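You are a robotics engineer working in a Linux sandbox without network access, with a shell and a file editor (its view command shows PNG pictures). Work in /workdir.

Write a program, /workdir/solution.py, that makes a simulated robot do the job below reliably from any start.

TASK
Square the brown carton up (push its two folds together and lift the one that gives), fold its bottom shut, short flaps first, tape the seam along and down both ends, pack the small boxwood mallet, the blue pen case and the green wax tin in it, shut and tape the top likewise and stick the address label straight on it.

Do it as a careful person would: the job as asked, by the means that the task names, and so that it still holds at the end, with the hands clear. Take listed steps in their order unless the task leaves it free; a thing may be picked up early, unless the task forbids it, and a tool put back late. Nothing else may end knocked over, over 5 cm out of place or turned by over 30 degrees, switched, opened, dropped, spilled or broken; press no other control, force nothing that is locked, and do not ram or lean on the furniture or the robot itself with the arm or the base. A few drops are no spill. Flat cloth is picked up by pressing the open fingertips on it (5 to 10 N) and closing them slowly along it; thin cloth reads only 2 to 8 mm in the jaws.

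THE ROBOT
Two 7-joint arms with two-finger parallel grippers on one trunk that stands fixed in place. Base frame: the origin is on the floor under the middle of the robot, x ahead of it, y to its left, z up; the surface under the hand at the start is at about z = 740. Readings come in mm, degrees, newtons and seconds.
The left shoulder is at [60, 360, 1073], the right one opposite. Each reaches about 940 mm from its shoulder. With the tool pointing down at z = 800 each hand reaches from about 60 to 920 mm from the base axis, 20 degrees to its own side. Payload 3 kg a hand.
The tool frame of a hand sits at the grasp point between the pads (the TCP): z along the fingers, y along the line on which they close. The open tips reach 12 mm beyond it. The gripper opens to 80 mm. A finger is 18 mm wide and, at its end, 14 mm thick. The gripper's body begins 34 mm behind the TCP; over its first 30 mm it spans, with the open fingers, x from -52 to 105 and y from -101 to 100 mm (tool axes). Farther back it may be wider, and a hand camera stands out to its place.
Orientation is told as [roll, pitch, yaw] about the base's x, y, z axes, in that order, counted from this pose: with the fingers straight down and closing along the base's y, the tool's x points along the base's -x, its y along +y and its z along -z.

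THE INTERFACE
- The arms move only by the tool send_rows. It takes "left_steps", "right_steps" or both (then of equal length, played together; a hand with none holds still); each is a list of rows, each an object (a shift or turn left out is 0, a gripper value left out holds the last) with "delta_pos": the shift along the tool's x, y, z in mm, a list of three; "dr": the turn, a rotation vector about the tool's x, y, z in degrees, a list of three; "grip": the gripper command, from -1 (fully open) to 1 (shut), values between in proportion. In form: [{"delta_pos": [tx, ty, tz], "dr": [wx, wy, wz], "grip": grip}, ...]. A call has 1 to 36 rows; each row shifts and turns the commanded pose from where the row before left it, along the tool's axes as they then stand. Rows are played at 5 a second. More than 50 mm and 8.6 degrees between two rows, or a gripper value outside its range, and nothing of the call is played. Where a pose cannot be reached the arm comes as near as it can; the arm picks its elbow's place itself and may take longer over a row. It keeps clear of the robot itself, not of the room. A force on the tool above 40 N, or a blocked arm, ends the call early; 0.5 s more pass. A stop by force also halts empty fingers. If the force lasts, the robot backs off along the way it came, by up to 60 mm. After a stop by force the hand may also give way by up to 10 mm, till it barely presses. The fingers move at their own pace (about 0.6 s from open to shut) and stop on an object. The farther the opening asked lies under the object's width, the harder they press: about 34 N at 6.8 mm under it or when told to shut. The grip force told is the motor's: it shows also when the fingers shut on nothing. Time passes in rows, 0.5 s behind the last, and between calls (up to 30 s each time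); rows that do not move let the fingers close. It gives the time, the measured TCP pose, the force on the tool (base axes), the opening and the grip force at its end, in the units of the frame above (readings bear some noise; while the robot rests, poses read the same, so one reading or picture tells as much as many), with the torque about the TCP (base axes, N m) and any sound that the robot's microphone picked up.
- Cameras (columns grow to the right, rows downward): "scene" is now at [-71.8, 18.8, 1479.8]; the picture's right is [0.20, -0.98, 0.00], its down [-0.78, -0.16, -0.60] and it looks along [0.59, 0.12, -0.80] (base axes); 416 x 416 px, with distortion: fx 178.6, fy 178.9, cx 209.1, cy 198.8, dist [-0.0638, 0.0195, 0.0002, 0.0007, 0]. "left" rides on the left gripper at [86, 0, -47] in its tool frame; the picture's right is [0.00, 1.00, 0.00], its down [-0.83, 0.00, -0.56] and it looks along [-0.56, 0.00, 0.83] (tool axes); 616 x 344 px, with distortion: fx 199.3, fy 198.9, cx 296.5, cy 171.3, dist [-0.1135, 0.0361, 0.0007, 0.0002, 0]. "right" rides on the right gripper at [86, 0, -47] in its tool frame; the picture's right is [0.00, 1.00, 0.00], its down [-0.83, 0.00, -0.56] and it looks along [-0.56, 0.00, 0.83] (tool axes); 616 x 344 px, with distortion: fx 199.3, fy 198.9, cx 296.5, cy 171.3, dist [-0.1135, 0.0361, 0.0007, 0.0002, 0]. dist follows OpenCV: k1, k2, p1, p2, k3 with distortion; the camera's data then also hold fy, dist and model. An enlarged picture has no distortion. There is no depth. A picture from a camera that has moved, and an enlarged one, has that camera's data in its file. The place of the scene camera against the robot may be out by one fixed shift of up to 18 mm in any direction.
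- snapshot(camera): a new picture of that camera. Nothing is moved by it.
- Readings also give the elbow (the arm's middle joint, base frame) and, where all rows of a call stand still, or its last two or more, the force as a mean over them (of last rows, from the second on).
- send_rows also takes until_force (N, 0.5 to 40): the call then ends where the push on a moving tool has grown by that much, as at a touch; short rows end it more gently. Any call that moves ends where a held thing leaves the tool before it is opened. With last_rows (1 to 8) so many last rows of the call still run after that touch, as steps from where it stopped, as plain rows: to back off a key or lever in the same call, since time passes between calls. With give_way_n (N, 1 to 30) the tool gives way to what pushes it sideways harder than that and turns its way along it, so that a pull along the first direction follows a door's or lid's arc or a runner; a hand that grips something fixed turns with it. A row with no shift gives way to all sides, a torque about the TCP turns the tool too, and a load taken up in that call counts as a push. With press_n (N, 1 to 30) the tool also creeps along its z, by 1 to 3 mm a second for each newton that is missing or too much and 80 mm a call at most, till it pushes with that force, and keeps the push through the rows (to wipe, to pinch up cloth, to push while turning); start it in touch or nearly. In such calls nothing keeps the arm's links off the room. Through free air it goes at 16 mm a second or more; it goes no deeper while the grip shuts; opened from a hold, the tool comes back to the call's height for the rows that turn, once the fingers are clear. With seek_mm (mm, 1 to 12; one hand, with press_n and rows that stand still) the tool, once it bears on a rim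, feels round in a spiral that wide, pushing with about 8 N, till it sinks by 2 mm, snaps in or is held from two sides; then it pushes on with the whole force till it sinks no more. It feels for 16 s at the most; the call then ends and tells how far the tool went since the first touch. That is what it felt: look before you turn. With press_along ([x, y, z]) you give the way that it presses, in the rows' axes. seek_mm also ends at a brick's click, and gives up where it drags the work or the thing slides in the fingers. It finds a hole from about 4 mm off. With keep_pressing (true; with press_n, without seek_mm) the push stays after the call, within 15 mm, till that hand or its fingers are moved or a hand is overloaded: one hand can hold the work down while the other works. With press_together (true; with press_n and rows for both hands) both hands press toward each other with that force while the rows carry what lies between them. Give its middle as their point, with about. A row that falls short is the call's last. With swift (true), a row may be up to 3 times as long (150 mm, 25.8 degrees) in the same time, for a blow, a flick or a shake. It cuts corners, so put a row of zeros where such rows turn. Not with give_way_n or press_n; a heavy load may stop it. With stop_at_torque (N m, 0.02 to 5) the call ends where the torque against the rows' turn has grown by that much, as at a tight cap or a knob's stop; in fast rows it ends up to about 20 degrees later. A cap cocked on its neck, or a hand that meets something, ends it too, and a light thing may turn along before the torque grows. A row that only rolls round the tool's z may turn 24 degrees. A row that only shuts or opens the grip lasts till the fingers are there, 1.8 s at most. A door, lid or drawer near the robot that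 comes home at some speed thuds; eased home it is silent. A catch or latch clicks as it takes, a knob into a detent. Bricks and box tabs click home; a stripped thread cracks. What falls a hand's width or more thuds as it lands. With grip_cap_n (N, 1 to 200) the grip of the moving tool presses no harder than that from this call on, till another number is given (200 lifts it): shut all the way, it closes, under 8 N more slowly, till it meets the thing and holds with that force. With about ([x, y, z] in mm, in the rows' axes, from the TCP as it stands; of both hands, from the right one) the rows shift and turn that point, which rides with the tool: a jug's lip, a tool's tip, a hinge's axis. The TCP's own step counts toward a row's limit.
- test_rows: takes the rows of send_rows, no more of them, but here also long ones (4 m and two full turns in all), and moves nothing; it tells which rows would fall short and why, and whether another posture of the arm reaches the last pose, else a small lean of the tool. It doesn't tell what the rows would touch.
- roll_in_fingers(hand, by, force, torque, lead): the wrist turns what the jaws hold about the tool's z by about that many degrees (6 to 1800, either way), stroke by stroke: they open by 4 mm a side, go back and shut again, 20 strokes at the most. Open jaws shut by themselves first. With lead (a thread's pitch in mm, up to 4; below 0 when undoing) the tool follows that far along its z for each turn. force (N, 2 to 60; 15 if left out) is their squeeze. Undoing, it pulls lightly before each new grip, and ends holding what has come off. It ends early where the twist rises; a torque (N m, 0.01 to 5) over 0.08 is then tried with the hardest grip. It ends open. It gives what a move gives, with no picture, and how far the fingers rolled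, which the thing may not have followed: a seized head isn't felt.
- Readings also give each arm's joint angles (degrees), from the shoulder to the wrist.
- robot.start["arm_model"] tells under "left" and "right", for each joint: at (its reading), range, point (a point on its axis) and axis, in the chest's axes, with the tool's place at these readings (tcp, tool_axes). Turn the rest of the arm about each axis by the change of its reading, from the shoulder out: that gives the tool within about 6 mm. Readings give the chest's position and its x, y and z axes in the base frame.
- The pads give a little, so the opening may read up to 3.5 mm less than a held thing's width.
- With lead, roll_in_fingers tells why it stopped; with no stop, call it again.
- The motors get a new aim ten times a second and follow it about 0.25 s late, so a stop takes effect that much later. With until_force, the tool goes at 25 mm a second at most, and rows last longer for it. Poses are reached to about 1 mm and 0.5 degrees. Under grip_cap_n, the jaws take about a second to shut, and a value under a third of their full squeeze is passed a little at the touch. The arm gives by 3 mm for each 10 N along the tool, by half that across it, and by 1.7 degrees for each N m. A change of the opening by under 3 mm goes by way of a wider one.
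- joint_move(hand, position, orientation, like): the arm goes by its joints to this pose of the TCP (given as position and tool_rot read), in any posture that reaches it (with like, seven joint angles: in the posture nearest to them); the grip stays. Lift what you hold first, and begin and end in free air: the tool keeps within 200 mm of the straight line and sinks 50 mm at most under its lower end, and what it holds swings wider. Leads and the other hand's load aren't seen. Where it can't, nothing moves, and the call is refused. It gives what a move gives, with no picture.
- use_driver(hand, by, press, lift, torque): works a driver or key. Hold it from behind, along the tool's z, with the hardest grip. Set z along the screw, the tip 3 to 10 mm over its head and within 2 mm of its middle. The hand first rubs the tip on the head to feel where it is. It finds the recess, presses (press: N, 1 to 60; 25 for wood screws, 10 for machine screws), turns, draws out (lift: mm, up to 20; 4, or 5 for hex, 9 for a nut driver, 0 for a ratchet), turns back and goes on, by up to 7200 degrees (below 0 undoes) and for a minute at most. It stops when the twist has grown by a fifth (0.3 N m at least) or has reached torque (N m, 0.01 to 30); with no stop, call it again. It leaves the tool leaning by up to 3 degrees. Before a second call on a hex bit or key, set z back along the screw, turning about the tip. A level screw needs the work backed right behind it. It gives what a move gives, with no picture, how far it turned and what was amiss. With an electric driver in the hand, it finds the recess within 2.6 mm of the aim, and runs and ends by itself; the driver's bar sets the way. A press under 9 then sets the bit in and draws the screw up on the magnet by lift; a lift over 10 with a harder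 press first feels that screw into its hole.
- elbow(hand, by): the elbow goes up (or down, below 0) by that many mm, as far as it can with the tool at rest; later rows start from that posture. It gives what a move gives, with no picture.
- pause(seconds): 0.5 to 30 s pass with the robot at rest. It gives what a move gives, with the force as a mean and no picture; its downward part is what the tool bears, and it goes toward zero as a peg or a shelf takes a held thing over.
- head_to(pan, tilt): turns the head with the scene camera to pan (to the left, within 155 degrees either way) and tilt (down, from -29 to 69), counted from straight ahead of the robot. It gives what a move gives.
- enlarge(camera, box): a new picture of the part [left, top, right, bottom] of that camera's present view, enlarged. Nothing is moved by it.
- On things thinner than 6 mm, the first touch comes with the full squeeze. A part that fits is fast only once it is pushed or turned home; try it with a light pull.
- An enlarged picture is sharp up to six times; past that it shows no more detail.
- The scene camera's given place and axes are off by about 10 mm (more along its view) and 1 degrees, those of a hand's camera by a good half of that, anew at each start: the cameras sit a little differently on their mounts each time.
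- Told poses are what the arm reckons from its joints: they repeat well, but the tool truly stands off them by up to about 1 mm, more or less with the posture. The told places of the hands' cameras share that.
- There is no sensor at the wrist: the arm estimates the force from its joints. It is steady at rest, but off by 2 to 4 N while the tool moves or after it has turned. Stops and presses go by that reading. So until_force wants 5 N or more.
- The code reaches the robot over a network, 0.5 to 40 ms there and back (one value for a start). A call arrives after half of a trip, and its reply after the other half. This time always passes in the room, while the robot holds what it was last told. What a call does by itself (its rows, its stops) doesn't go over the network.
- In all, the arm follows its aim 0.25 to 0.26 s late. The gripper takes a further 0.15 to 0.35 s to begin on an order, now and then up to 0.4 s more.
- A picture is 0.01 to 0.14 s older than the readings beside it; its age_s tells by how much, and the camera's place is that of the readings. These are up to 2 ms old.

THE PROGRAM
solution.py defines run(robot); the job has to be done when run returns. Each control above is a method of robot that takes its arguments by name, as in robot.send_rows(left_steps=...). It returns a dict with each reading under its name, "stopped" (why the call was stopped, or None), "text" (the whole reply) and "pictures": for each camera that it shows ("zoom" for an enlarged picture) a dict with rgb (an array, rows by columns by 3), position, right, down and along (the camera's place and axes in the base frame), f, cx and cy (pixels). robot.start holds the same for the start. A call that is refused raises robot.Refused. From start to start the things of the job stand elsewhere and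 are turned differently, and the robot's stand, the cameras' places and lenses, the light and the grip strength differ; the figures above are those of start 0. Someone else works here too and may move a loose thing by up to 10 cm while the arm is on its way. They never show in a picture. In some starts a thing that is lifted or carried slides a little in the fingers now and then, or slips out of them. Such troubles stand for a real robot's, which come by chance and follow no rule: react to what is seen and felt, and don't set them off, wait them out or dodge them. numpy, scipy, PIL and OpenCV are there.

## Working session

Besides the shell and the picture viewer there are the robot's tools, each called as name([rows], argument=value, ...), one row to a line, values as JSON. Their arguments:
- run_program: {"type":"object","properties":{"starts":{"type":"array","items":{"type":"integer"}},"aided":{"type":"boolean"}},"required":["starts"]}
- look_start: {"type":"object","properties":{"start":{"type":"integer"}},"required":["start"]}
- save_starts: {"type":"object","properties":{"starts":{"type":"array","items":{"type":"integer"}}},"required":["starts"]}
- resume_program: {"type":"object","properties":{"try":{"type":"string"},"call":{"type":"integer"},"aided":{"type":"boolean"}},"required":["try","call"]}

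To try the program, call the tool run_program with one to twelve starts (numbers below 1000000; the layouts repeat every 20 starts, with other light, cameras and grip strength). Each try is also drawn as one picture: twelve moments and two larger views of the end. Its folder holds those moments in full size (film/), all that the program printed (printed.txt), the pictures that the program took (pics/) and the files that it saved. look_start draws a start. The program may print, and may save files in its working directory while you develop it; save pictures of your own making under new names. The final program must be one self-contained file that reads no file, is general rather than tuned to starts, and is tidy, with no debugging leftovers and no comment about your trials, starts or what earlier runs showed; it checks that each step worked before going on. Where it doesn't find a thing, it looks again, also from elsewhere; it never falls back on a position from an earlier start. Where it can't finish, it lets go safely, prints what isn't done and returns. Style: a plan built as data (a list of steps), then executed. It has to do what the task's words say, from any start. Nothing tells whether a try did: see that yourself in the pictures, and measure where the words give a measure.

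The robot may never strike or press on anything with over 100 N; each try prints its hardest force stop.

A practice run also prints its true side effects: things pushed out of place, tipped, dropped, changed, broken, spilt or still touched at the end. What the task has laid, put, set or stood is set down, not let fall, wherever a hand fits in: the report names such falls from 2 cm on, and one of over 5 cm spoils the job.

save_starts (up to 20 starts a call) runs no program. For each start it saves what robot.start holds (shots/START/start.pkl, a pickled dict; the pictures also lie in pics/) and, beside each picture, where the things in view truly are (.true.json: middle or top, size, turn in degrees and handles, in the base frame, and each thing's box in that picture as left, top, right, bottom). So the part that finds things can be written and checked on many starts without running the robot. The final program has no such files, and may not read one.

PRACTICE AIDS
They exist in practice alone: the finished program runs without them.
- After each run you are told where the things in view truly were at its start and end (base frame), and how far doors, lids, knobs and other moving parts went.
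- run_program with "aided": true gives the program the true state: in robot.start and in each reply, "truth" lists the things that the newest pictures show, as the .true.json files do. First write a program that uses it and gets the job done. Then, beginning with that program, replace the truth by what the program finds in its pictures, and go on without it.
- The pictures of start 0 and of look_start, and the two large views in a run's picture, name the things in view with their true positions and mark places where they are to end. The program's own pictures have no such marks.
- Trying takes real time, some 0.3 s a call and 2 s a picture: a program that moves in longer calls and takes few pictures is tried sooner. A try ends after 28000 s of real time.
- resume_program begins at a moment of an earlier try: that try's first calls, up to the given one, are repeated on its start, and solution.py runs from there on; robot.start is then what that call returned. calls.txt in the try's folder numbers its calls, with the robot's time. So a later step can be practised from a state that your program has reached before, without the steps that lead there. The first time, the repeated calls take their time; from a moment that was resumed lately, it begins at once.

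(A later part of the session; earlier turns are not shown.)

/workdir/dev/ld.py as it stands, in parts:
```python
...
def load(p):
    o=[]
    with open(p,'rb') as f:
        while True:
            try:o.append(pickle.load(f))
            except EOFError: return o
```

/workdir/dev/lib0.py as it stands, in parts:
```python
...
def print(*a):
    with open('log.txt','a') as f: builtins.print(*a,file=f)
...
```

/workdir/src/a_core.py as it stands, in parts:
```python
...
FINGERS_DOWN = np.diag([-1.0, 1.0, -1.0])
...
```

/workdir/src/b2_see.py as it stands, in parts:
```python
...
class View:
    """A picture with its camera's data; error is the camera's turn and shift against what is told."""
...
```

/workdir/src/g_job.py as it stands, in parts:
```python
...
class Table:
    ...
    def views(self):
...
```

```bash
cd /workdir; cat src/c2_square.py; sed -n '/def plan_return/,$p' src/f_room.py; cat dev/dbg.py; cat dev/resume
```

```text
# ---------------------------------------------------------------- squaring the carton up

# The flat carton's Place: its middle, x away from the bottom flaps. The right fold is the one that gives.
LEFT_FOLD, LONG_WALL, SHORT_WALL, TUBE = 205.0, 240.0, 170.0, 272.0
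FLAT_ANGLE, CARRY_ANGLE, SQUARE_ENOUGH, OVERBEND = 2.2, 38.0, 81.0, 135.0


def tube_corners(angle):
    """The corners of the lying carton with its short walls raised by angle."""
    lower = cuboid((-TUBE / 2, TUBE / 2 + 3), (LEFT_FOLD + 2, LEFT_FOLD - LONG_WALL - 2), (0,))
    return np.vstack([lower, lower + vec(0, -SHORT_WALL * cos(angle), SHORT_WALL * sin(angle) + CARD)])


def at_left_fold(angle, off=0.0):
    """The left hand backs off as the wall comes up, to keep its body clear of it."""
    up = np.interp(angle, [56, 72], [0, 32])
    back = max(0, *(43 - (height + up) * cos(angle) / sin(angle) for height in (56, 94)))
    beside = np.interp(angle, [12, 30, 45, 60, 85, 94], [6, 9, 10, 14, 11, 10])
    return Pose(vec(0, LEFT_FOLD + beside + back + off, 15.3 + up), tool_axes(Y), 60)


def at_right_fold(angle, off=0.0):
    """The right fingers lift their fold, which then nests between them and the palm to be pushed over.

    They lean away while they slide down, or the step above the pads would catch on the fold; then they lean in,
    so that the palm bears on the upper wall and not just on its edge.
    """
    fold = vec(0, LEFT_FOLD - LONG_WALL - SHORT_WALL * cos(angle), 2 + SHORT_WALL * sin(angle))
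    tilt = rot(X, -np.interp(angle, [72, 84, 88.5, 92, 94, 110], [0, -12, -13, 0, 20, 25]))
    normal = rot(X, 90 - angle) @ -Y if angle > 80 else tilt @ -Y
    beside = np.interp(angle, [12, 30], [-3, 2]) + off - min(normal @ tilt @ vec(0, 9, z) for z in (-12, 34))
    palm = min((tilt @ vec(0, y, z))[2] for y, z in ((10, 34), (20, 35), (52, 44)))
    z = np.interp(angle, [8, 20, 84, 91, 94, 105, 122], [41.5, 40.5, 40, 7, 4.5, 4.5, 1.7]) + (off if angle > 80 else 0) - palm
    y = (beside - normal[2] * z) / normal[1] + np.interp(angle, [97, 135], [0, 10])
    return Pose(fold + vec(0, y, z), tilt @ tool_axes(-Y), 60)


def at_fold(hand, angle, off=0.0):
    return (at_left_fold if hand == "left" else at_right_fold)(angle, off)


def slide_flat(arms, flat, way):
    """Presses the fingertips of both hands on the flat carton and leads it through the Places of way."""
    def on(hand, place, height):
        R = rot(Y, forward) @ tool_axes(SIDE[hand] * Y, 14)
        return place.moved(yaw=-(way[0].yaw + way[-1].yaw) / 2)(Pose(vec(0, SIDE[hand] * 95, 14 + 0.45 * forward + height), R, 30))

    forward = np.interp(min(flat.x, way[-1].x), [360, 480], [18, 0])   # keeps the wrists bent close to the trunk
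    hover(arms, 160, **{hand: on(hand, flat, 0) for hand in HANDS})
    arms.move(*(on(hand, flat, 40) for hand in HANDS))
    flat.confirm()
    heights = {hand: 9 + feel(arms, hand, on(hand, flat, 9), 4) for hand in HANDS}
    arms.move(*([on(hand, place, heights[hand]) for place in way] for hand in HANDS), step=10)
    arms.move(*(on(hand, way[-1], 100) for hand in HANDS))


def squeeze(arms, place):
    """How hard the hands push toward each other across place."""
    return (arms.force("left") - arms.force("right")) @ place.R[:, 1] / 2


def open_flat(arms, flat, angle, lying):
    """Pushes the folds together, lifts the right one from angle and carries the half-open carton to lying."""
    hover(arms, 110 + SHORT_WALL * sin(angle), **{hand: flat(at_fold(hand, angle, 12)) for hand in HANDS})
    both(arms, flat, lambda hand: [at_fold(hand, angle, 12).plus(20 * Z)], step=25)
    flat.confirm()
    both(arms, flat, lambda hand: [at_fold(hand, angle, 12)], step=7, dwell=3)
    free, press = squeeze(arms, flat), 0.0
    angles = sweep(angle + 2.4, max(angle + 4, CARRY_ANGLE), 1.5)
    both(arms, flat, lambda hand: [at_fold(hand, angle), at_fold(hand, angles[0])], step=2, dwell=2)
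    while angle < 6 and press < 15 and squeeze(arms, flat) - free < 24:
        press += 1.5
        both(arms, flat, lambda hand: [at_fold(hand, angles[0], -press)], dwell=2)

    def lifting(hand):
        return [at_fold(hand, a, np.interp(a, [6, 14], [-press, 0])) for a in angles]

    both(arms, flat, lifting, dwell=2)
    if squeeze(arms, flat) - free > 14:
        both(arms, flat, lambda hand: lifting(hand)[::-1] + [at_fold(hand, angle), at_fold(hand, angle, 12)])
        raise Failed("the carton tips up instead of opening")
    arms.move(*([flat.toward(lying, share)(at_fold(hand, angles[-1])) for share in sweep(0, 1, 0.2)] for hand in HANDS), step=8)
    return angles[-1]


def overbend(arms, lying, angle):
    """Raises the walls from angle to well past square, so that they spring back to square."""
    free, down = arms.force("right")[2], 0.0
    both(arms, lying, lambda hand: [at_fold(hand, a) for a in (*sweep(angle, 82, 3), *sweep(84, 94, 0.7))], turn=4, dwell=2)
    while down < 8 and arms.force("right")[2] - free < 10:   # pins the carton to the table
        down += 1
        arms.go("right", lying(at_right_fold(94)).plus(-down * Z), dwell=2)
    arms.go("left", [lying(at_left_fold(94, off)).plus(up * Z) for off, up in ((6, 0), (10, 60), (60, 160), (160, 220))])
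    arms.go("right", [lying(at_right_fold(a)).plus(-np.interp(a, [105, 122], [down, 0]) * Z)
                      for a in sweep(95, OVERBEND, 1.5)], dwell=2)
    arms.wait(22)
    arms.go("right", [lying(at_right_fold(a, np.interp(a, [100, 135], [7, 0]))) for a in sweep(133, 94, 3)])
    arms.go("right", [lying(at_right_fold(94, 7).plus(vec(0, y, z))) for y, z in ((-20, 5), (-40, 10), (-50, 80))], step=15)


def stood_up(lying):
    return lying.moved(21, LEFT_FOLD - LONG_WALL / 2, 90)


def stand_up(arms, lying, angle, way):
    """Hooks the upper bottom flap, tips the carton on its far end and carries it through the Places of way."""
    height = SHORT_WALL * sin(angle) + 2

    def at(tip, under=0.0, gap=None):
        R = rot(Y, max(tip, 45) - 90) @ tool_axes(-Y)
        flap = vec(TUBE / 2, LEFT_FOLD - LONG_WALL / 2 - SHORT_WALL * cos(angle), 0) + rot(Y, tip) @ vec(10 - TUBE, 0, height)
        drawn_back = vec(np.interp(tip, [45, 90], [0, -202]), 0, np.interp(tip, [45, 55], [0, 10]))
        return lying(Pose(flap + drawn_back - under * R[:, 1], R, gap))

    before = at(0, 40, 80).plus(vec(-30, 0, -15))
    hover(arms, 260, right=before.plus(-20 * X))
    arms.go("right", before.plus(vec(-20, 0, 20)))
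    lying.confirm()
    arms.go("right", [before, before.plus(25 * X)], step=12)
    arms.go("right", [at(a, np.interp(a, [10, 45], [40, 6]), np.interp(a, [10, 45], [80, 12])) for a in sweep(0, 45, 3)])
    arms.go("right", at(45, 0, 0), dwell=3)
    arms.go("right", [at(a) for a in sweep(48, 90, 3)])
    arms.go("right", [box(Pose(vec(0, -SHORT_WALL / 2, TUBE), tool_axes(-X))) for box in way], step=12, turn=5)
    arms.shift("right", -7 * Z, step=3)
    arms.grip("right", 30)
    arms.shift("right", 60 * Z)
def plan_return(arms, roll, gun, things, home):
    """The next move on the stray gun's way home, as a skill and its arguments; gun is None if only its roll is made out."""
    def turnable(pose):
        return abs(wrap(heading(-pose.R[:, 0]) - 35)) < 125

    def handy(pose):
        return turnable(pose) and arms.model["right"].span(pose) > 305

    spots = [Place(x, y) for x in range(420, 740, 20) for y in range(-440, -190, 20) if x > things["table"].x + 130]
    needed = rings(Z, roll.p, (70, 70), (70, 140))
    if gun:
        overturned = gun.look is OVERTURNED_GUN
        grip = TAIL_GRIP if overturned else GUN_GRIP
        grip = grip if turnable(gun(grip)) else Pose(grip.p, rot(Z, 180) @ grip.R)
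        hand = hand_points(gun(grip).with_gap(52))
        if handy(gun(grip)) and clearance(hand, things) > 8:
            laying = Pose(grip.p * (1, -1, 1), rot(Z, 180) @ grip.R) if overturned else grip
            goals = [home] + [spot.moved(yaw=yaw) for spot in spots for yaw in range(-90, 91, 15)]
            goal = cheapest([goal for goal in goals if handy(goal(laying))], lambda goal: apart(goal, home),
                            lambda goal: np.vstack([outline("gun", goal), hand_points(goal(laying).with_gap(40))]), things)
            return turn_gun_over if overturned else carry_gun, gun, grip, goal, laying
        spots = [spot for spot in spots if handy(gun(grip).plus(spot.p - roll.p - 15 * X))]
        needed = np.vstack([needed, hand])
    return drag_gun, roll, cheapest(spots, lambda spot: apart(spot, Place(roll.x, -340)) / 3,
                                    lambda spot: needed + spot.p - roll.p, things)


# ======== DEV ONLY
import builtins, json
def log(*a):
    with open('log.txt','a') as f: builtins.print(*a,file=f)
_call=Arms.call
def T(arms): return {t['name'].replace('brown carton ',''):t for t in arms.now.get('truth',[])}
def I(v): return str(np.round(v).astype(int).tolist()).replace(' ','')
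def call(self,name,**k):
    import inspect
    r=_call(self,name,**k); self.n=getattr(self,'n',0)+1
    with open('replies.jsonl','a') as f: f.write(json.dumps({'call':name,**{k:v for k,v in r.items() if k not in('pictures','text')},'tail':r['text'].split('head pan, tilt')[-1]},default=str)+'\n')
    if name in('snapshot','enlarge'): return r
    fn=[f.function for f in inspect.stack(0)[1:] if f.function not in('_send','try_move','move','go','shift','grip','both','wait','call')][0]
    l=self.now; t=T(self); s=f"{self.n} {fn[:12]} t{l['clock']:.0f}"
    for h in HANDS:
        if h+'_steps' in k or k.get('hand')==h: s+=f" {h[0]}{I(l[h+'_position'])} F{I(l[h+'_wrist_force'])} g{l[h+'_finger_gap']:.0f}"
        elif np.linalg.norm(l[h+'_wrist_force'])>6: s+=f" {h[0]}F{I(l[h+'_wrist_force'])}"
        q=np.array(l[h+'_joint angles']); m=self.model[h]
        if (h+'_steps' in k and np.minimum(q-m.range[:,0],m.range[:,1]-q).min()<4) or k.get('hand')==h: s+=' q'+I(q)
    old=getattr(self,'seen',{}); new={}
    if 'brown carton' in t: c=t['brown carton']; new['C']=f"{I(c['centre'])}y{c['yaw']:.0f}t{c['tilt']:.0f}"
    for n in sorted(t):
        if 'now' in t[n] and n not in('back wall','right wall'): new[''.join(w[0] for w in n.split()[:2])]=f":{t[n]['now']:.0f}"
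    for h in HANDS:
        held=getattr(self,'held',{}); self.held=held
        if l[h+'_finger_force']>5:
            c=[(np.linalg.norm(t[n]['centre']-self.pose(h).p),n) for n,_ in NAMES.values() if n in t and 'label' not in n]
            if c and min(c)[0]<75:
                n=min(c)[1]; v=(t[n]['centre']-self.pose(h).p)@self.pose(h).R
                if h not in held or np.linalg.norm(v-held[h])>2.5: s+=f" {'IN' if h not in held else 'SLID'}{I(v)}"; held[h]=v
        else: held.pop(h,None)
    s+=''.join(f' {a}{b}' for a,b in new.items() if old.get(a)!=b); self.seen={**old,**new}
    tail=[x for x in r['text'].split('head pan, tilt')[-1].split('\n')[1:] if not x.startswith('stops so far')]
    log(s,' / '.join(tail)[:200])
    return r
Arms.call=call
_init=Arms.__init__
def init(self,robot):
    if 'arm_model' not in robot.start: robot.start['arm_model']=ARM_MODEL
    _init(self,robot)
Arms.__init__=init
def truth(arms,cam='scene'): arms.call('snapshot',camera=cam); return T(arms)
def true_box(arms):
    t=truth(arms); c=t['brown carton']; yaw=wrap(c['yaw'],180)
    if 'inside' in t: return Place(*t['inside']['top'][:2],yaw)
    p=Place(*c['centre'][:2],c['yaw']).moved(y=-86.6 if c['centre'][2]<830 else 86.6); return Place(p.x,p.y,yaw)
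def _proj(c,P):
    P=np.atleast_2d(P)-c['position']; x=P@c['right']/(P@c['along']); y=P@c['down']/(P@c['along'])
    if 'dist' in c:
        k1,k2,p1,p2,k3=c['dist']; r2=x*x+y*y; g=1+k1*r2+k2*r2*r2
        x,y=x*g,y*g
    return np.c_[c['cx']+c['f']*x,c['cy']+c.get('fy',c['f'])*y]
def szoom(arms,P,half=45):
    if not hasattr(arms,'sc'): arms.sc=arms.call('snapshot',camera='scene')['pictures']['scene']
    x,y=_proj(arms.sc,vec(*P))[0]
    return arms.call('enlarge',camera='scene',box=[int(x-half),int(y-half),int(x+half),int(y+half)])
def true_things(arms,cam='scene'):
    t=truth(arms,cam); out={}
    for k,n,d in(('pen case','blue pen case',0),('tin','green wax tin',0),('mallet','small boxwood mallet',90),('feeder','address label',90),('gun','blue tape gun',0)):
        if n in t: out[k]=Place(*t[n]['centre'][:2],t[n]['yaw']+d)
    return out
def show(arms,cam='scene'):
    t=truth(arms,cam)
    log('   ',*[f"{n.split()[-1]}{I(v['centre'])}y{v['yaw']:.0f}t{v['tilt']:.0f}" for n,v in t.items() if 'tilt' in v])
def cam_pose(target,along,dist,down):
    a=unit(along); r=unit(np.cross(down,a)); d=np.cross(a,r)
    R=Rotation.from_matrix(np.c_[r,d,a]@np.c_[vec(0,1,0),vec(-.829,0,-.559),vec(-.559,0,.829)].T).as_matrix()
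    return Pose(vec(*target)-a*dist-R@vec(86,0,-47),R)
def hzoom(arms,h,k=2,at=(300,172)):
    w,hh=308/k,172/k
    return arms.call('enlarge',camera=h,box=[int(at[0]-w),int(at[1]-hh),int(at[0]+w),int(at[1]+hh)])
import pickle
_look=Eye.look
def look(self,*a,**k):
    import inspect
    v=_look(self,*a,**k)
    with open('views.pkl','ab') as f: pickle.dump(dict(tag=getattr(self,'tag',None),fn=[x.function for x in inspect.stack(0)[1:5]],picture=v.picture,error=self.error,truth=T(self.arms),hands={h:tuple(self.arms.pose(h))[:2]+(self.arms.gap(h),) for h in HANDS},n=self.arms.n),f)
    return v
Eye.look=look
NAMES={'pen case':('blue pen case',0),'tin':('green wax tin',0),'mallet':('small boxwood mallet',90),'feeder':('address label',90),'gun':('blue tape gun',0)}
def places(t):
    o={k:Place(*t[n]['centre'][:2],t[n]['yaw']+d) for k,(n,d) in NAMES.items() if n in t}
    if 'inside' in t: o['flat carton']=Place(*t['inside']['top'][:2],t['inside']['yaw']+90).moved(45,-85)
    if 'leaflet' in t: o['leaflet']=Place(*t['leaflet']['centre'][:2],t['leaflet']['yaw']+90).moved(-96.5)
    return o
Place.__repr__=lambda p:f"({p.x:.0f},{p.y:.0f},{p.yaw:.0f})"
def diff(p,q): return f"[{p.x-q.x:.1f},{p.y-q.y:.1f},{wrap(p.yaw-q.yaw,180):.1f}]"
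def seen(arms,name,place,share,old):
    t=T(arms); P=places(t)
    if name=='box':
        P={}
        if 'brown carton' in t:
            c=t['brown carton']; P['box']=Place(*c['centre'][:2],c['yaw']).moved(y=-86.6 if c['centre'][2]<830 else 86.6)
    log('  seen',name,place,'%.2f'%share,'moved',diff(place,old),'err',diff(place,P[name]) if name in P else '?')

def peek(arms,cam,tag,view=None):
    pic=view.picture if view else arms.picture(cam)
    with open('hand.pkl','ab') as f: pickle.dump(dict(tag=tag,cam=cam,picture=pic,truth=T(arms),hands={h:tuple(arms.pose(h))[:2]+(arms.gap(h),) for h in HANDS},n=arms.n,eye=EYES.get(cam)),f)
    if tag.startswith('laid'): log('   ',*[f"{n.split()[-1]}{I(v['centre'])}y{v['yaw']:.0f}t{v['tilt']:.0f}" for n,v in T(arms).items() if n in('brown carton','blue pen case','green wax tin','small boxwood mallet')])
EYES={}
_hi=HandEye.__init__; _hl=HandEye.look
def hi(self,arms,hand): _hi(self,arms,hand); EYES[hand]=(self.shift,self.table_colour)
def hl(self,*a): v=_hl(self); peek(self.arms,self.hand,'look',v); return v
HandEye.__init__=hi; HandEye.look=hl
class Halt(Exception): pass
FAILS=[]; MAX_FAILS=9
def failed(job,title,e):
    import traceback; log('FAIL',title,repr(e)[:200],[f'{f.name}:{f.lineno}' for f in traceback.extract_tb(e.__traceback__)[1:] if f.name not in('move','go','both')])
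    dump(job,'FAIL '+title); FAILS.append(e)
    if len(FAILS)>=MAX_FAILS: raise Halt
_attempt=attempt
def attempt(job,*a): dump(job,*a); return _attempt(job,*a)
def dump(job,*a):
    state={k:v for k,v in vars(job).items() if k not in('arms','table','last_hold')}
    def plain(v):
        if isinstance(v,Place): return ('P',v.x,v.y,v.yaw)
        if isinstance(v,Spots): return ('S',*map(plain,v))
        if isinstance(v,dict): return {k:plain(x) for k,x in v.items()}
        return v
    if job.table:
        with open('state.pkl','ab') as f: pickle.dump(dict(n=job.arms.n,title=a[0],state=plain(state),table=plain({k:v for k,v in vars(job.table).items() if k not in('arms','eye','eyes','view')}),error=job.table.eye.error,colour=job.table.eye.table_colour,eyes=EYES),f)
_run=run
def run(robot):
    try: _run(robot)
    except Halt: pass
    except Exception as e:
        import traceback; log('FAIL crash',repr(e)[:200],[f'{f.name}:{f.lineno}' for f in traceback.extract_tb(e.__traceback__)[1:]])
def far_look(arms,box,rim):
    p=box(Pose(vec(150,45,rim+110),tool_axes(unit((1,-.7,0)),0),80)); hover(arms,300,right=p); arms.go('right',p,dwell=2)
    c=arms.picture('right'); x,y=_proj(c,box.at((124,0,rim-30)))[0]; x=np.clip(x,104,512); y=np.clip(y,58,286)
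    cv2.imwrite(f'far_{rim:.0f}.png',hzoom(arms,'right',3,(x,y))['pictures']['zoom']['rgb'][...,::-1]); park(arms)
#!/usr/bin/env python3
"""dev/resume TRY 'part of step title' ['part of last title'] [extra file]: builds solution.py that goes on from that step; prints the call number"""
import sys,pickle,subprocess,numpy as np
np.set_printoptions(threshold=10**9,legacy='1.25')
d='/workdir/runs/'+sys.argv[1]; S=[]
with open(d+'/state.pkl','rb') as f:
    while True:
        try: S.append(pickle.load(f))
        except EOFError: break
s=[x for x in S if sys.argv[2] in x['title']][0]
import base64,zlib
code=f'''
import base64,zlib
_S=pickle.loads(zlib.decompress(base64.b64decode({base64.b64encode(zlib.compress(pickle.dumps(s)))!r})))
_ji=Job.__init__
def _live(v):
    if isinstance(v,tuple) and v and v[0]=='P': return Place(*v[1:])
    if isinstance(v,tuple) and v and v[0]=='S': return Spots(*map(_live,v[1:]))
    if isinstance(v,dict): return {{k:_live(x) for k,x in v.items()}}
    return v
def ji(self,robot):
    _ji(self,robot); self.arms.n=_S['n']; vars(self).update(_live(_S['state']))
    arms=self.arms; self.table=Table.__new__(Table); self=self.table; self.arms=arms; vars(self).update(_live(_S['table']))
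    self.eye=Eye(self.arms); self.eye.error,self.eye.table_colour=_S['error'],_S['colour']; self.eyes={{'scene':self.eye}}; self.eye.ignored=[self.things['table'].at(cuboid((0,),(0,-1200),(-12,-50)))]
    for h in HANDS:
        e=self.eyes[h]=HandEye.__new__(HandEye); e.arms,e.hand=self.arms,h; e.shift,e.table_colour=EYES[h]=_S['eyes'][h]
Job.__init__=lambda s,r:(ji(s,r),_S['title'][:4]=='FAIL' and s.let_go())[0]
_t=[p[0] for p in PLAN]
PLAN[:]=PLAN[_t.index(_S['title'].replace('FAIL ','')):[i for i,t in enumerate(_t) if {(sys.argv[3] if len(sys.argv)>3 else '')!r} in t][-1]+1]
'''
open('/tmp/resume.py','w').write(code)
subprocess.run(['/workdir/dev/mk','/tmp/resume.py',*sys.argv[4:]])
print('call',s['n'])
```

```bash
cd /workdir/runs; for d in 091_*; do echo $d $(grep -h "  handle" $d/log.txt | awk '{print $2}' | tr '\n' ' '); done; ls 091_start48; sed 's/ [a-z][a-z]:-\?[0-9]*//g' 091_start48/log.txt | grep -v " hover \| swing \| feel" | cut -c1-170 | grep -B12 -A3 "  handle" | head -60
```

```text
091_start42 [0,14,3] [0,13,-1] [0,0,-1]
091_start43 [10,4,-7]
091_start46 [-125,-84,-70]
091_start47 [0,0,-2] [0,0,-2]
091_start48 [96,52,-11] [76,48,-11] [13,6,0] [32,16,-3] [102,74,-16] [34,22,-10] [62,42,-13] [49,43,-15] [0,0,0]
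091_start49 [1,10,-8] [1,-1,-8]
091_start51 [0,0,-6] [2,0,-2]
091_start53 [0,0,-1] [1,1,-3] [0,2,-2]
091_start54 [0,6,-2] [2,1,-1]
091_start56 [0,2,-1] [1,0,-1]
091_start57
091_start58 [1,0,4] [11,5,-2]
calls.txt
far_103.png
far_187.png
film
film.png
hand.pkl
log.txt
pics
printed.txt
replies.jsonl
solution.py
state.pkl
views.pkl
  seen gun (424,-348,25) 0.97 moved [-0.0,-0.0,0.0] err [0.8,-0.6,0.4]
  confirm taped card [-0.2,0.2,-0.2] 0.42
176 press_flaps t366 l[396,48,943] F[-3,3,20] g63 C[469,136,876]y180t90 
179 take_gun t370 lF[-4,2,20] r[393,-380,829] F[0,0,1] g52 
  confirm blue [0.3,-0.3,0.1] 0.58
181 take_gun t374 lF[-3,2,19] r[393,-380,774] F[0,0,0] g26 
182 take_gun t375 lF[-3,2,19] r[407,-373,774] F[-1,0,0] g26 
183 take_gun t378 lF[-3,2,18] r[411,-371,774] F[0,-1,1] g22 IN[-27,17,5] 
184 grasp t378 lF[-3,2,18] r[412,-371,774] F[0,-2,0] g22 
186 tape_seam t380 lF[-3,2,19] r[411,-371,793] F[0,0,-4] g22 SLID[-27,17,8] 
187 tape_seam t387 lF[-3,2,18] r[626,-68,1068] F[-3,-2,-6] g22 
188 tape_seam t389 lF[-2,2,18] r[623,45,1060] F[-4,-2,-6] g22 
  handle [96,52,-11]
191 tape_seam t391 l[396,50,998] F[-3,3,1] g61 r[624,44,1184] F[-3,-2,-6] g22 C[468,138,876]y180t90 
192 tape_seam t398 r[407,-375,964] F[1,0,-5] g22 
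193 set_gun_down t399 r[406,-374,799] F[-1,0,0] g22 
--
  seen gun (425,-347,26) 0.97 moved [0.2,0.0,0.0] err [0.6,-0.5,-0.2]
  confirm taped card [-0.2,0.4,-0.1] 0.43
209 press_flaps t421 l[396,48,943] F[-3,3,22] g62 C[468,137,876]y180t90 
211 take_gun t424 lF[-2,5,21] r[394,-380,828] F[1,0,-1] g52 
  confirm blue [0.4,-0.1,0.2] 0.58
213 take_gun t428 lF[-5,4,22] r[394,-380,773] F[0,0,0] g26 C[468,136,876]y180t90 
214 take_gun t429 lF[-5,4,22] r[408,-373,773] F[0,0,0] g26 
215 take_gun t431 lF[-5,4,22] r[413,-372,773] F[-2,1,0] g22 IN[-27,17,4] 
216 grasp t432 lF[-5,4,22] r[413,-372,773] F[0,1,0] g22 
218 tape_seam t433 lF[-6,4,23] r[413,-372,793] F[0,2,-5] g22 
219 tape_seam t441 lF[-4,1,21] r[626,-68,1068] F[-4,-2,-7] g22 SLID[-27,17,8] 
220 tape_seam t443 lF[-5,2,22] r[624,45,1059] F[-2,-2,-6] g22 
  handle [76,48,-11]
223 tape_seam t445 l[396,50,998] F[-3,3,0] g60 r[624,44,1183] F[-3,-1,-7] g22 C[468,138,876]y180t90 
224 tape_seam t451 r[407,-375,963] F[1,0,-5] g22 
225 set_gun_down t453 r[406,-375,800] F[-1,1,-2] g22 
--
  seen gun (424,-348,26) 0.97 moved [0.2,0.1,0.0] err [0.2,-0.9,-0.0]
  confirm taped card [-0.2,0.5,-0.1] 0.42
241 press_flaps t474 l[396,47,943] F[-4,1,21] g63 C[468,142,876]y-180t90 
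243 take_gun t478 lF[-5,0,21] r[393,-382,828] F[1,-2,0] g52 
  confirm blue [-0.1,-0.5,0.1] 0.59
245 take_gun t481 lF[-4,1,21] r[393,-382,773] F[1,-1,0] g26 
246 take_gun t482 lF[-4,1,20] r[407,-375,773] F[0,0,1] g26 
247 take_gun t485 lF[-4,2,21] r[411,-373,772] F[-1,-1,0] g22 IN[-27,17,3] 
248 grasp t486 lF[-3,2,20] r[411,-372,772] F[-2,-1,3] g22 
250 tape_seam t487 lF[-3,2,19] r[411,-373,792] F[1,-2,-4] g22 
251 tape_seam t495 lF[-4,0,20] r[626,-68,1067] F[-3,-2,-8] g22 
252 tape_seam t497 lF[-5,0,21] r[623,45,1057] F[-2,-2,-6] g22 
  handle [13,6,0]
255 push_roller t499 lF[-4,0,21] r[605,45,1057] F[-1,-3,-7] g22 
256 push_roller t500 lF[-5,0,21] r[603,44,1058] F[0,-3,-6] g22 
257 push_roller t501 lF[-4,0,21] r[600,45,1057] F[1,-3,-7] g22 
--
  seen gun (421,-351,24) 0.97 moved [-3.1,-3.1,-1.5] err [0.7,-0.7,-0.1]
  confirm taped card [0.2,0.4,0.0] 0.42
516 press_flaps t976 l[397,56,859] F[0,1,18] g61 
519 take_gun t981 lF[-2,1,19] r[389,-384,829] F[0,0,0] g52 
  confirm blue [-0.2,-0.4,0.2] 0.60
521 take_gun t985 lF[0,1,18] r[389,-384,774] F[0,0,-1] g26 
522 take_gun t986 lF[0,0,18] r[404,-377,774] F[-1,0,-1] g26 
523 take_gun t988 lF[0,1,18] r[408,-375,774] F[0,-1,2] g22 IN[-27,18,5] 
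524 grasp t989 lF[0,1,19] r[409,-375,774] F[0,0,2] g22 
```

```bash
cd /workdir; cat dev/ld.py; cat > /tmp/h.py <<'E'
exec(open('/workdir/dev/ld.py').read())
import sys
H=[h for h in load('/workdir/runs/091_start48/hand.pkl') if h['cam']=='right' and h['hands']['right'][2]<30]
print(len(H))
ims=[]
for h in H[:4]:
    v=View(h['picture'],np.zeros(6),h['eye'][1]); d=v.hue[...,1]-v.hue[...,0]
    m=np.uint8(np.clip(d*255,0,255)); 
    ims.append(np.hstack([h['picture']['rgb'][...,::-1],cv2.cvtColor(m,cv2.COLOR_GRAY2BGR),cv2.cvtColor(np.uint8(255*(d>0.34)),cv2.COLOR_GRAY2BGR)]))
cv2.imwrite('/workdir/view/g.png',cv2.resize(np.vstack(ims[:2]),None,fx=.7,fy=.7))
E
python3 /tmp/h.py
```

```text
import pickle,numpy as np,cv2,sys,json,glob
exec(open('/workdir/solution.py').read())
def load(p):
    o=[]
    with open(p,'rb') as f:
        while True:
            try:o.append(pickle.load(f))
            except EOFError: return o
24
```

View /workdir/view/g.png

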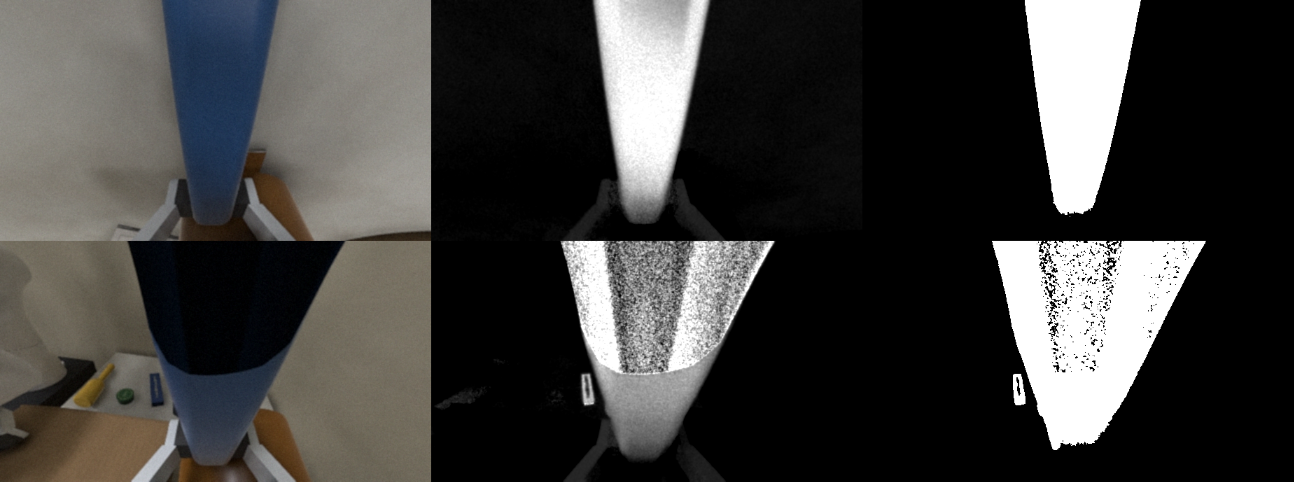

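```bash
cd /workdir; cat > /tmp/h.py <<'E'
exec(open('/workdir/dev/ld.py').read())
for d in sys.argv[1:]:
  R=[json.loads(l) for l in open(f'/workdir/runs/{d}/replies.jsonl')]
  last=None; out=[]
  for n,r in enumerate(R,1):
    if 'right_position' not in r: continue
    if r['right_finger_force']>5 and 19<r['right_finger_gap']<30:
        g=[t for t in r.get('truth',[]) if t['name']=='blue tape gun']
        if not g: continue
        g=g[0]; Rh=Rotation.from_euler('xyz',r['right_tool_rot'],degrees=True).as_matrix()@FINGERS_DOWN
        h=g['handles']; h=h[0] if isinstance(h,list) else h
        if isinstance(h,dict): h=h.get('centre',h.get('at',list(h.values())[0]))
        v=(np.array(h)-g['centre'])@Rh
        a=np.degrees(np.arctan2(-v[2],v[0]))
        if last is None or n-last>12: out.append(f"\n {n} F{r['right_finger_force']:.0f}:"); la=None
        if la is None or abs(a-la)>1.5: out.append(f'{n}:{a:.0f}'); la=a
        last=n
  print(d,*out)
E
python3 /tmp/h.py 091_start48 091_start49 091_start51 091_start58
```

```text
091_start48 
 183 F20: 183:0 186:5 187:10 194:0 
 215 F20: 215:-0 219:8 224:10 226:1 
 247 F20: 247:-0 251:2 307:0 311:2 320:5 322:2 
 523 F20: 523:-0 527:4 532:5 533:9 534:1 
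 558 F20: 558:0 562:10 569:0 
 594 F20: 594:0 598:5 603:7 604:9 605:-0 
 630 F20: 630:-0 634:8 640:9 641:0 
 666 F20: 666:0 669:3 670:8 677:0 
 698 F20: 698:-0 701:9 706:6 708:5 728:3 761:6 763:8 764:0
091_start49 
 185 F20: 185:0 246:4 247:7 249:-0 
 448 F22: 448:0 508:3 509:5 510:8 511:0
091_start51 
 225 F26: 225:0 286:2 
 486 F26: 486:0 547:2
091_start58 
 163 F27: 163:0 200:8 202:2 
 401 F27: 401:0 404:2 435:4 436:1
```

```bash
cd /workdir; cat > /tmp/d.py <<'E'
import json,glob,re
for f in sorted(glob.glob('/workdir/runs/0[6-9]*/replies.jsonl')):
    if 'right hand): the held thing' not in open(f).read(): continue
    R=[json.loads(l) for l in open(f)]
    for n,r in enumerate(R):
        if 'right hand): the held thing' in (r.get('stopped') or ''):
            G=[t for q in R[n:n+8] for t in q.get('truth',[]) if t['name']=='blue tape gun']
            if G: g=G[-1]; print(f.split('/')[3],n,[round(v) for v in r['right_position']],'->',[round(v) for v in g['centre']],round(g['yaw']),round(g['tilt']))
E
python3 /tmp/d.py; ls -d runs/0[6-9]* | wc -l
cat > /tmp/h.py <<'E'
exec(open('/workdir/dev/ld.py').read())
ims=[]
for d in ('091_start43','091_start46'):
    V=[v for v in load(f'/workdir/runs/{d}/views.pkl') if v['fn'][0]=='find_stray_gun']
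    print(d,len(V),V[0]['truth']['blue tape gun'])
    ims.append(cv2.resize(V[0]['picture']['rgb'][...,::-1],(640,640)))
cv2.imwrite('/workdir/view/g.png',np.hstack(ims))
E
python3 /tmp/h.py
```

```text
067_start5 22 [517, -287, 1132] -> [569, -153, 769] -161 0
069_start5 18 [530, -469, 944] -> [538, -467, 769] 16 0
071_start5 19 [542, -451, 950] -> [551, -535, 769] 36 0
075_start5 13 [474, -490, 922] -> [543, -455, 769] 11 0
077_start5 70 [522, -414, 1079] -> [564, -129, 767] -6 176
078_start15 360 [423, -391, 950] -> [461, -439, 769] 15 0
083_start20 175 [465, -259, 1126] -> [556, -112, 769] -176 0
083_start28 476 [408, -373, 832] -> [479, -431, 767] 50 176
083_start28 511 [391, -332, 844] -> [414, -344, 769] -63 0
083_start31 566 [445, -427, 903] -> [452, -426, 769] 14 0
083_start31 623 [430, -232, 1052] -> [605, -217, 769] -118 180
083_start38 179 [546, -340, 885] -> [569, -316, 769] 13 0
086_start23 205 [540, -423, 899] -> [554, -413, 769] 19 0
086_start27 181 [495, -348, 912] -> [520, -367, 769] 32 0
086_start35 496 [405, -408, 940] -> [308, -450, 767] 69 176
088_start23 19 [539, -422, 899] -> [548, -416, 769] 17 0
091_start43 265 [522, -330, 1062] -> [399, -152, 789] -44 90
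091_start56 220 [536, -413, 799] -> [593, -421, 769] 27 0
091_start56 425 [580, -447, 918] -> [581, -452, 769] 29 0
81
091_start43 8 {'name': 'blue tape gun', 'centre': [399.0, -152.0, 789.0], 'size': [307.0, 125.0, 58.0], 'yaw': -44.0, 'tilt': 90, 'foot_top_z': [676.0, 903.0], 'handles': [[332.0, -87.0, 772.0]]}Traceback (most recent call last):
  File "/tmp/h.py", line 5, in <module>
    print(d,len(V),V[0]['truth']['blue tape gun'])
                   ~~~~~~~~~~~~~^^^^^^^^^^^^^^^^^
KeyError: 'blue tape gun'
```

View /workdir/view/g.png

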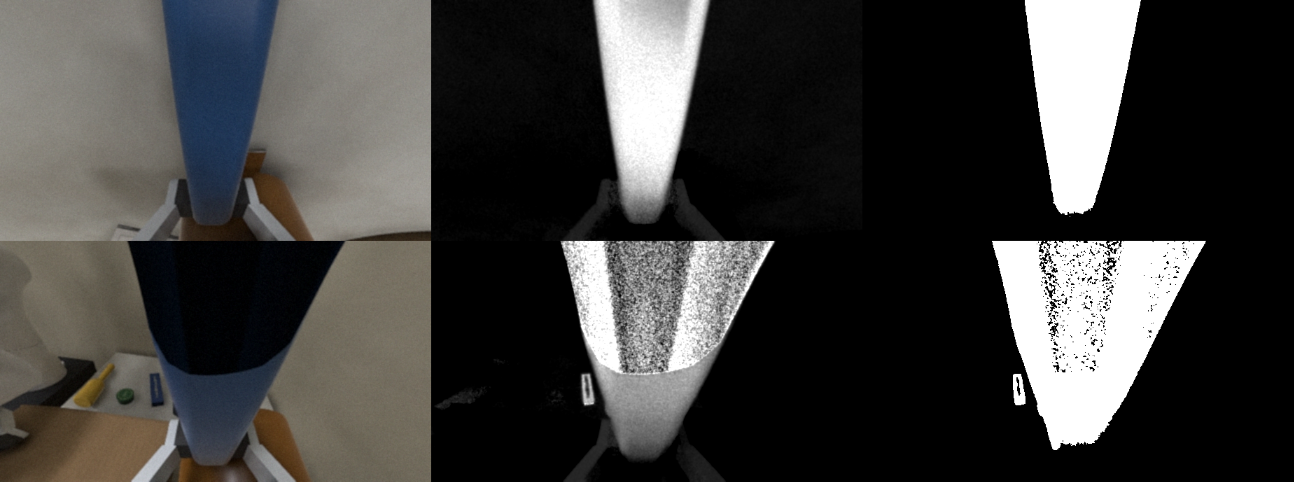

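```bash
cd /workdir; sed -i "s/V\[0\]\['truth'\]\['blue tape gun'\]/V[0]['truth'].get('blue tape gun')/" /tmp/h.py; python3 /tmp/h.py;  sed 's/ [a-z][a-z]:-\?[0-9]*//g' runs/091_start46/log.txt | grep -v " hover \| swing \| feel" | cut -c1-170 | grep -B4 -A14 "  handle"; grep -o '"name": "blue tape gun"[^}]*' runs/091_start46/replies.jsonl | tail -1
```

```text
091_start43 8 {'name': 'blue tape gun', 'centre': [399.0, -152.0, 789.0], 'size': [307.0, 125.0, 58.0], 'yaw': -44.0, 'tilt': 90, 'foot_top_z': [676.0, 903.0], 'handles': [[332.0, -87.0, 772.0]]}
091_start46 4 None
235 grasp t443 lF[-3,4,18] r[591,-416,774] F[0,1,1] g22 
237 tape_seam t444 lF[-3,4,18] r[591,-416,793] F[-1,-1,-5] g22 
238 tape_seam t452 lF[-4,4,18] r[708,-54,1064] F[0,1,-2] g22 
239 tape_seam t453 lF[-3,4,18] r[700,2,1060] F[1,3,3] g0 heard: thud
  handle [-125,-84,-70]
242 tape_seam t454 l[474,-21,946] F[-4,4,11] g62 r[699,2,1060] F[2,3,3] g0 C[536,75,876]y-173t90 stopped in row 1 (right hand): the held thing left the tool; the commande
FAIL tape the bottom Failed('stopped in row 1 (right hand): the held thing left the tool; the commanded pose is now the measured one') ['tape:1882', 'tape_seam:1038']
243 let_go t456 l[475,-22,949] F[-4,4,11] g79 r[699,2,1060] F[1,3,3] g20 
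244 let_go t458 l[464,-21,991] F[-4,3,3] g80 r[703,-23,1085] F[2,2,3] g20 C[531,75,876]y-173t90 
  roll [961,147,795] 0.0001
  roll [836,92,795] 0.0001
  roll [409,-675,795] 0.0000
  roll [836,98,795] 0.0044
  stray (627,258,-154) 0.25 False (577,203,37) 0.20 False (996,196,-169) 0.26 False (932,155,20) 0.20 False (568,306,136) 0.19 True (690,146,-43) 0.09 True
  return drag_gun (836,98,0) (680,-340,0)
261 drag_gun t485 r[781,67,970] F[-2,0,-2] g40 
FAIL tape the bottom Failed('the right hand fell 117 mm short') ['keep_room:1797', 'return_gun:1815', 'drag_gun:899']
262 let_go t487 l[420,350,1120] F[-3,3,2] g80 r[782,66,971] F[-1,1,-2] g60 
263 let_go t489 l[420,350,1170] F[-3,3,2] g80 r[780,56,1019] F[-1,0,-3] g60 
"name": "blue tape gun", "centre": [916.0, 112.0, 789.0], "size": [307.0, 125.0, 58.0], "yaw": -136.0, "tilt": 90, "foot_top_z": [676.0, 903.0], "handles": [[983.0, 177.0, 772.0]]
```

View /workdir/view/g.png

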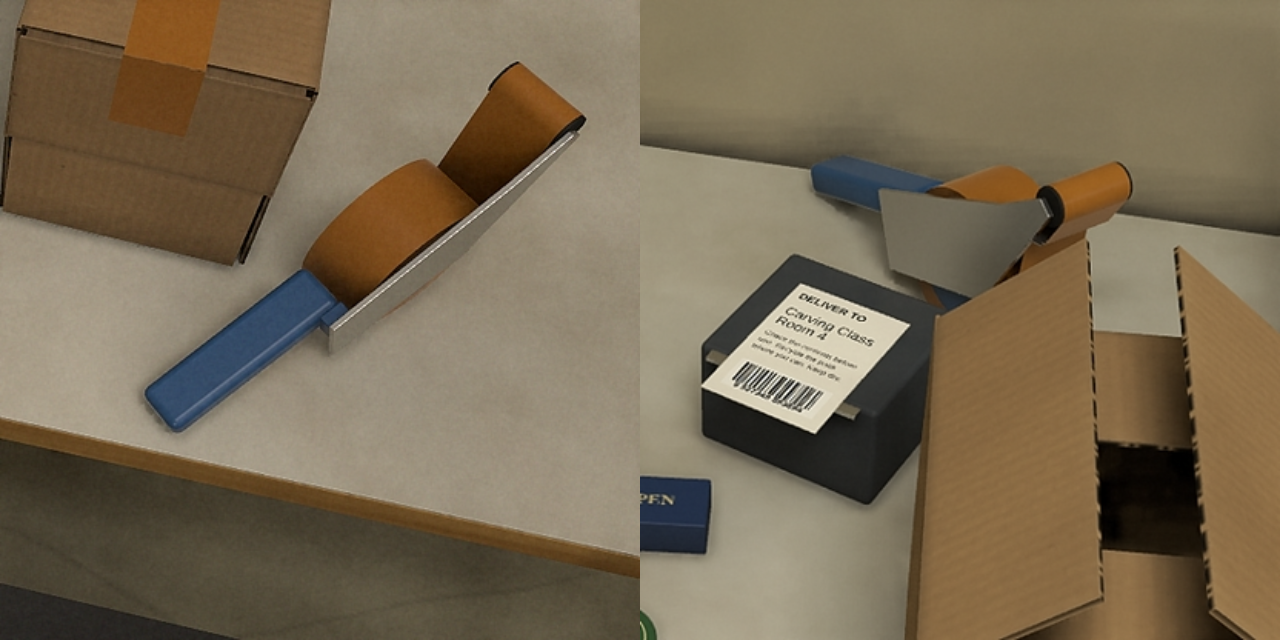

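```bash
cd /workdir; f(){ sed 's/ [a-z][a-z]:-\?[0-9]*//g' runs/$1/log.txt | grep -v " hover \| swing \| feel\|^  top" | cut -c1-150; }; for d in 091_start42 091_start53; do f $d | grep -B14 "^FAIL tape.*whole seam" | grep -v far_look; done; f 091_start42 | grep -B9 -A3 "^FAIL pack"; sed -n '/^def take(/,/^def carry/p;/^def feel/,/^def /p' src/d_pack.py
```

```text
248 run_tape t493 lF[4,5,14] r[310,2,1040] F[-1,0,-4] g23 
249 run_tape t495 lF[4,4,14] r[323,4,1045] F[-1,-2,-4] g23 
250 run_tape t496 lF[4,4,14] r[335,6,1051] F[-1,-3,4] g23 
251 run_tape t499 lF[5,4,13] r[302,2,1050] F[-2,-2,5] g23 heard: rip
252 tape_seam t500 l[513,96,996] F[3,5,-1] g80 r[303,2,1174] F[0,-3,-4] g23 heard: snap
253 tape_seam t507 lF[3,5,0] r[438,-330,963] F[0,1,-4] g23 
254 set_gun_down t509 r[438,-331,798] F[0,0,-3] g23 
255 set_gun_down t511 r[439,-330,776] F[0,1,5] g23 
256 set_gun_down t513 r[439,-330,776] F[-1,1,-1] g31 
257 set_gun_down t515 r[426,-332,972] F[2,0,-2] g31 
  states 0.55 0.29 0.37 0.76 0.84 (90, 90) 0.00
  seen box (503,29,7) 0.84 moved [1.5,-3.3,0.2] err [-0.0,0.1,0.5]
  tape [[1.21, 1.22, 1.22, 1.23, 0.51], [0.77, 0.76, 0.76, 0.77, 0.05]]
FAIL tape the bottom Failed('the tape does not run along the whole seam and down the end') ['tape:1888']
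238 run_tape t483 lF[1,-1,18] r[337,-19,1039] F[-7,1,-9] g24 
239 run_tape t484 lF[1,-1,18] r[349,-18,1044] F[-6,-1,-9] g24 
240 run_tape t486 lF[1,-2,17] r[362,-19,1049] F[-8,1,-3] g24 
241 run_tape t488 lF[1,-2,17] r[329,-19,1049] F[-4,-1,-4] g23 heard: rip
242 tape_seam t490 l[551,44,996] F[-1,-1,0] g80 r[329,-18,1173] F[-7,0,-11] g23 C[533,71,876]y179t90 heard: snap
243 tape_seam t497 r[393,-437,964] F[1,1,-5] g23 
244 set_gun_down t499 r[393,-437,798] F[-1,-1,-4] g23 
245 set_gun_down t501 r[393,-437,776] F[2,2,2] g23 
246 set_gun_down t502 r[394,-437,777] F[2,2,0] g31 
247 set_gun_down t504 r[381,-439,974] F[2,1,0] g31 
  states 0.40 0.31 0.38 0.79 0.88 (90, 90) 0.00
  seen box (531,-15,-1) 0.88 moved [1.4,1.3,0.3] err [-0.3,0.4,0.1]
  tape [[1.19, 1.19, 1.21, 1.22, 0.61], [0.74, 0.73, 0.74, 0.76, 0.15]]
FAIL tape the bottom Failed('the tape does not run along the whole seam and down the end') ['tape:1888']
  states 0.41 0.93 0.80 0.23 0.25 (-50, 0) 0.00
  seen box (508,30,8) 0.93 moved [-0.3,-0.6,0.2] err [-0.3,-1.5,0.3]
== pack the pen case
  states 0.42 0.93 0.80 0.23 0.25 (-50, 0) 0.00
  seen box (508,30,8) 0.93 moved [0.3,-0.0,0.1] err [0.0,-1.5,0.4]
  seen pen case (495,494,-23) 1.00 moved [0.0,-0.0,-0.0] err [-1.7,0.6,-0.6]
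370 come_to t731 l[516,486,811] F[3,6,0] g66 
  confirm navy [-4.3,-2.9,-0.1] 1.00
372 take t733 l[504,492,776] F[2,5,5] g66 stopped in row 6 (left hand): the force on the tool passed its limit at 41 N (the readings are from after th
FAIL pack the pen case Failed('stopped in row 6 (left hand): the force on the tool passed its limit at 41 N (the readings are from after the stop); th
373 let_go t735 l[504,492,777] F[2,6,0] g80 r[420,-350,1120] F[-1,0,-2] g80 
374 let_go t737 l[513,489,825] F[3,5,-2] g80 r[420,-350,1169] F[0,3,-3] g80 
  review pen case (423,464,-25) [-72.2,-29.8,-2.4] 1.00
def feel(arms, hand, pose, push, above=4.0, below=10.0):
    """Lowers the hand toward pose step by step till it pushes; returns how far over pose that was."""
    arms.go(hand, pose.plus(above * Z), step=10, dwell=3)
    free = arms.force(hand)[2]
    for height in np.arange(above - 1.5, -below, -1.5):
        arms.go(hand, pose.plus(height * Z), dwell=2)
        if arms.force(hand)[2] - free > push:
            return height
    raise Failed("the fingers meet nothing")


@cache
def margin_on_way_in(arms, point, axes):
def take(arms, name, place, hold, goal):
    come_to(arms, place, hold, goal)
    arms.go("left", hold, step=10)
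    arms.grasp("left", *ITEMS[name].widths)
    place.confirm_held(hold, hold)
    arms.go("left", way_in(arms, hold.with_gap(0))[-1], step=8)


def set_down(arms, hold):
    held = hold.with_gap(0)
    arms.go("left", [way_in(arms, held)[-1], held.plus(10 * Z)], step=15)
    arms.try_move(held, step=4, until_force=10)
    arms.grip("left", hold.gap)
    arms.go("left", way_in(arms, hold)[::-1])


def carry(arms, name, place, hold, goal):
```

```bash
cd /workdir; f(){ sed 's/ [a-z][a-z]:-\?[0-9]*//g' runs/$1/log.txt | grep -v " hover \| swing \| feel\|^  top" | sed 's/ lF\[[-0-9,]*\]//' | cut -c1-150; }; f 091_start42 | grep -B8 -A7 "^  near" | head -16; f 091_start53 | grep -B6 -A4 "^  near" | head -11; for d in runs/091_*; do echo $d; grep -h "^  near" $d/log.txt | cut -c1-40| tr '\n' ' '; echo; done
cat > /tmp/h.py <<'E'
exec(open('/workdir/dev/ld.py').read())
ims=[]
for d,n in (('091_start42',257),('091_start53',247)):
    V=[v for v in load(f'/workdir/runs/{d}/views.pkl') if v['n']>n]
    ims.append(cv2.resize(V[0]['picture']['rgb'][...,::-1],(560,560)))
cv2.imwrite('/workdir/view/g.png',np.hstack(ims))
E
python3 /tmp/h.py
```

```text
232 push_roller t466 r[262,-3,1056] F[-5,-2,-2] g28 
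233 push_roller t467 r[262,-3,1055] F[-6,-2,-3] g28 SLID[-26,-4,5] 
234 push_roller t468 r[262,-3,1055] F[-7,-3,-3] g28 
235 push_roller t469 r[260,-4,1056] F[-10,-3,0] g28 
236 push_roller t470 r[261,-3,1056] F[-9,-2,3] g28 heard: rip
237 push_roller t471 r[263,-4,1056] F[-1,-1,-2] g27 
238 push_roller t472 r[262,-4,1056] F[0,-2,-3] g27 
239 push_roller t474 r[262,-4,1055] F[-1,-1,-4] g27 
  near 38 9 45.0 ['rip', 'rip']
240 run_tape t477 r[266,-3,1012] F[-1,-2,3] g24 SLID[-22,6,5] heard: rip
241 run_tape t479 r[284,0,1027] F[-1,0,3] g24 
242 run_tape t480 r[295,1,1036] F[-2,-2,6] g24 heard: rip
243 run_tape t482 r[307,2,1041] F[-2,-1,4] g24 SLID[-23,9,5] 
244 run_tape t484 r[320,4,1047] F[-1,0,7] g24 heard: rip
245 run_tape t486 r[331,5,1051] F[-2,0,6] g23 SLID[-24,12,7] 
246 run_tape t490 r[288,0,1026] F[-2,-1,-3] g23 
224 push_roller t458 r[288,-18,1055] F[-12,-1,-7] g28 q[21,-28,17,171,124,75,-54] 
225 push_roller t459 r[287,-17,1055] F[-13,-1,-4] g28 q[21,-28,17,171,125,75,-56] 
226 push_roller t460 r[288,-17,1056] F[-11,1,-4] g28 q[20,-28,17,171,124,75,-58] heard: rip
227 push_roller t461 r[290,-18,1055] F[-5,0,-8] g27 q[20,-28,17,171,125,75,-60] 
228 push_roller t462 r[289,-18,1055] F[-6,-1,-7] g27 q[20,-28,18,171,125,75,-62] 
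229 push_roller t464 r[289,-18,1055] F[-6,-1,-9] g27 q[20,-28,18,171,125,75,-63] 
  near 38 9 45.0 ['rip', 'rip']
230 run_tape t466 r[292,-18,1012] F[-6,-2,-2] g24 SLID[-24,7,5] heard: rip
231 run_tape t468 r[311,-18,1026] F[-6,0,-4] g24 SLID[-25,9,5] 
232 run_tape t470 r[322,-18,1035] F[-6,1,0] g24 heard: rip
233 run_tape t472 r[332,-19,1040] F[-7,0,-2] g24 
runs/091_start42
  near 38 9 45.0 ['rip', 'rip']   near 38 9 1.5 ['rip']   near 35 9 1.5 ['rip'] 
runs/091_start43
  near 38 9 39.0 ['rip'] 
runs/091_start46

runs/091_start47
  near 41 9 37.5 ['rip']   near 38 9 37.5 ['rip'] 
runs/091_start48
  near 41 9 45.0 ['rip', 'rip']   near 38 9 42.0 ['rip'] 
runs/091_start49
  near 26 9 39.0 ['rip']   near 26 9 36.0 ['rip'] 
runs/091_start51
  near 41 9 37.5 ['rip']   near 38 9 36.0 ['rip'] 
runs/091_start53
  near 38 9 45.0 ['rip', 'rip']   near 38 9 0 ['rip']   near 41 9 3.0 ['rip'] 
runs/091_start54
  near 26 9 36.0 ['rip', 'rip', 'rip']   near 26 9 0 ['rip'] 
runs/091_start56
  near 29 9 0 ['rip']   near 29 9 0 ['rip'] 
runs/091_start57

runs/091_start58
  near 26 9 4.5 ['rip']   near 26 5 0 ['rip'] 
```

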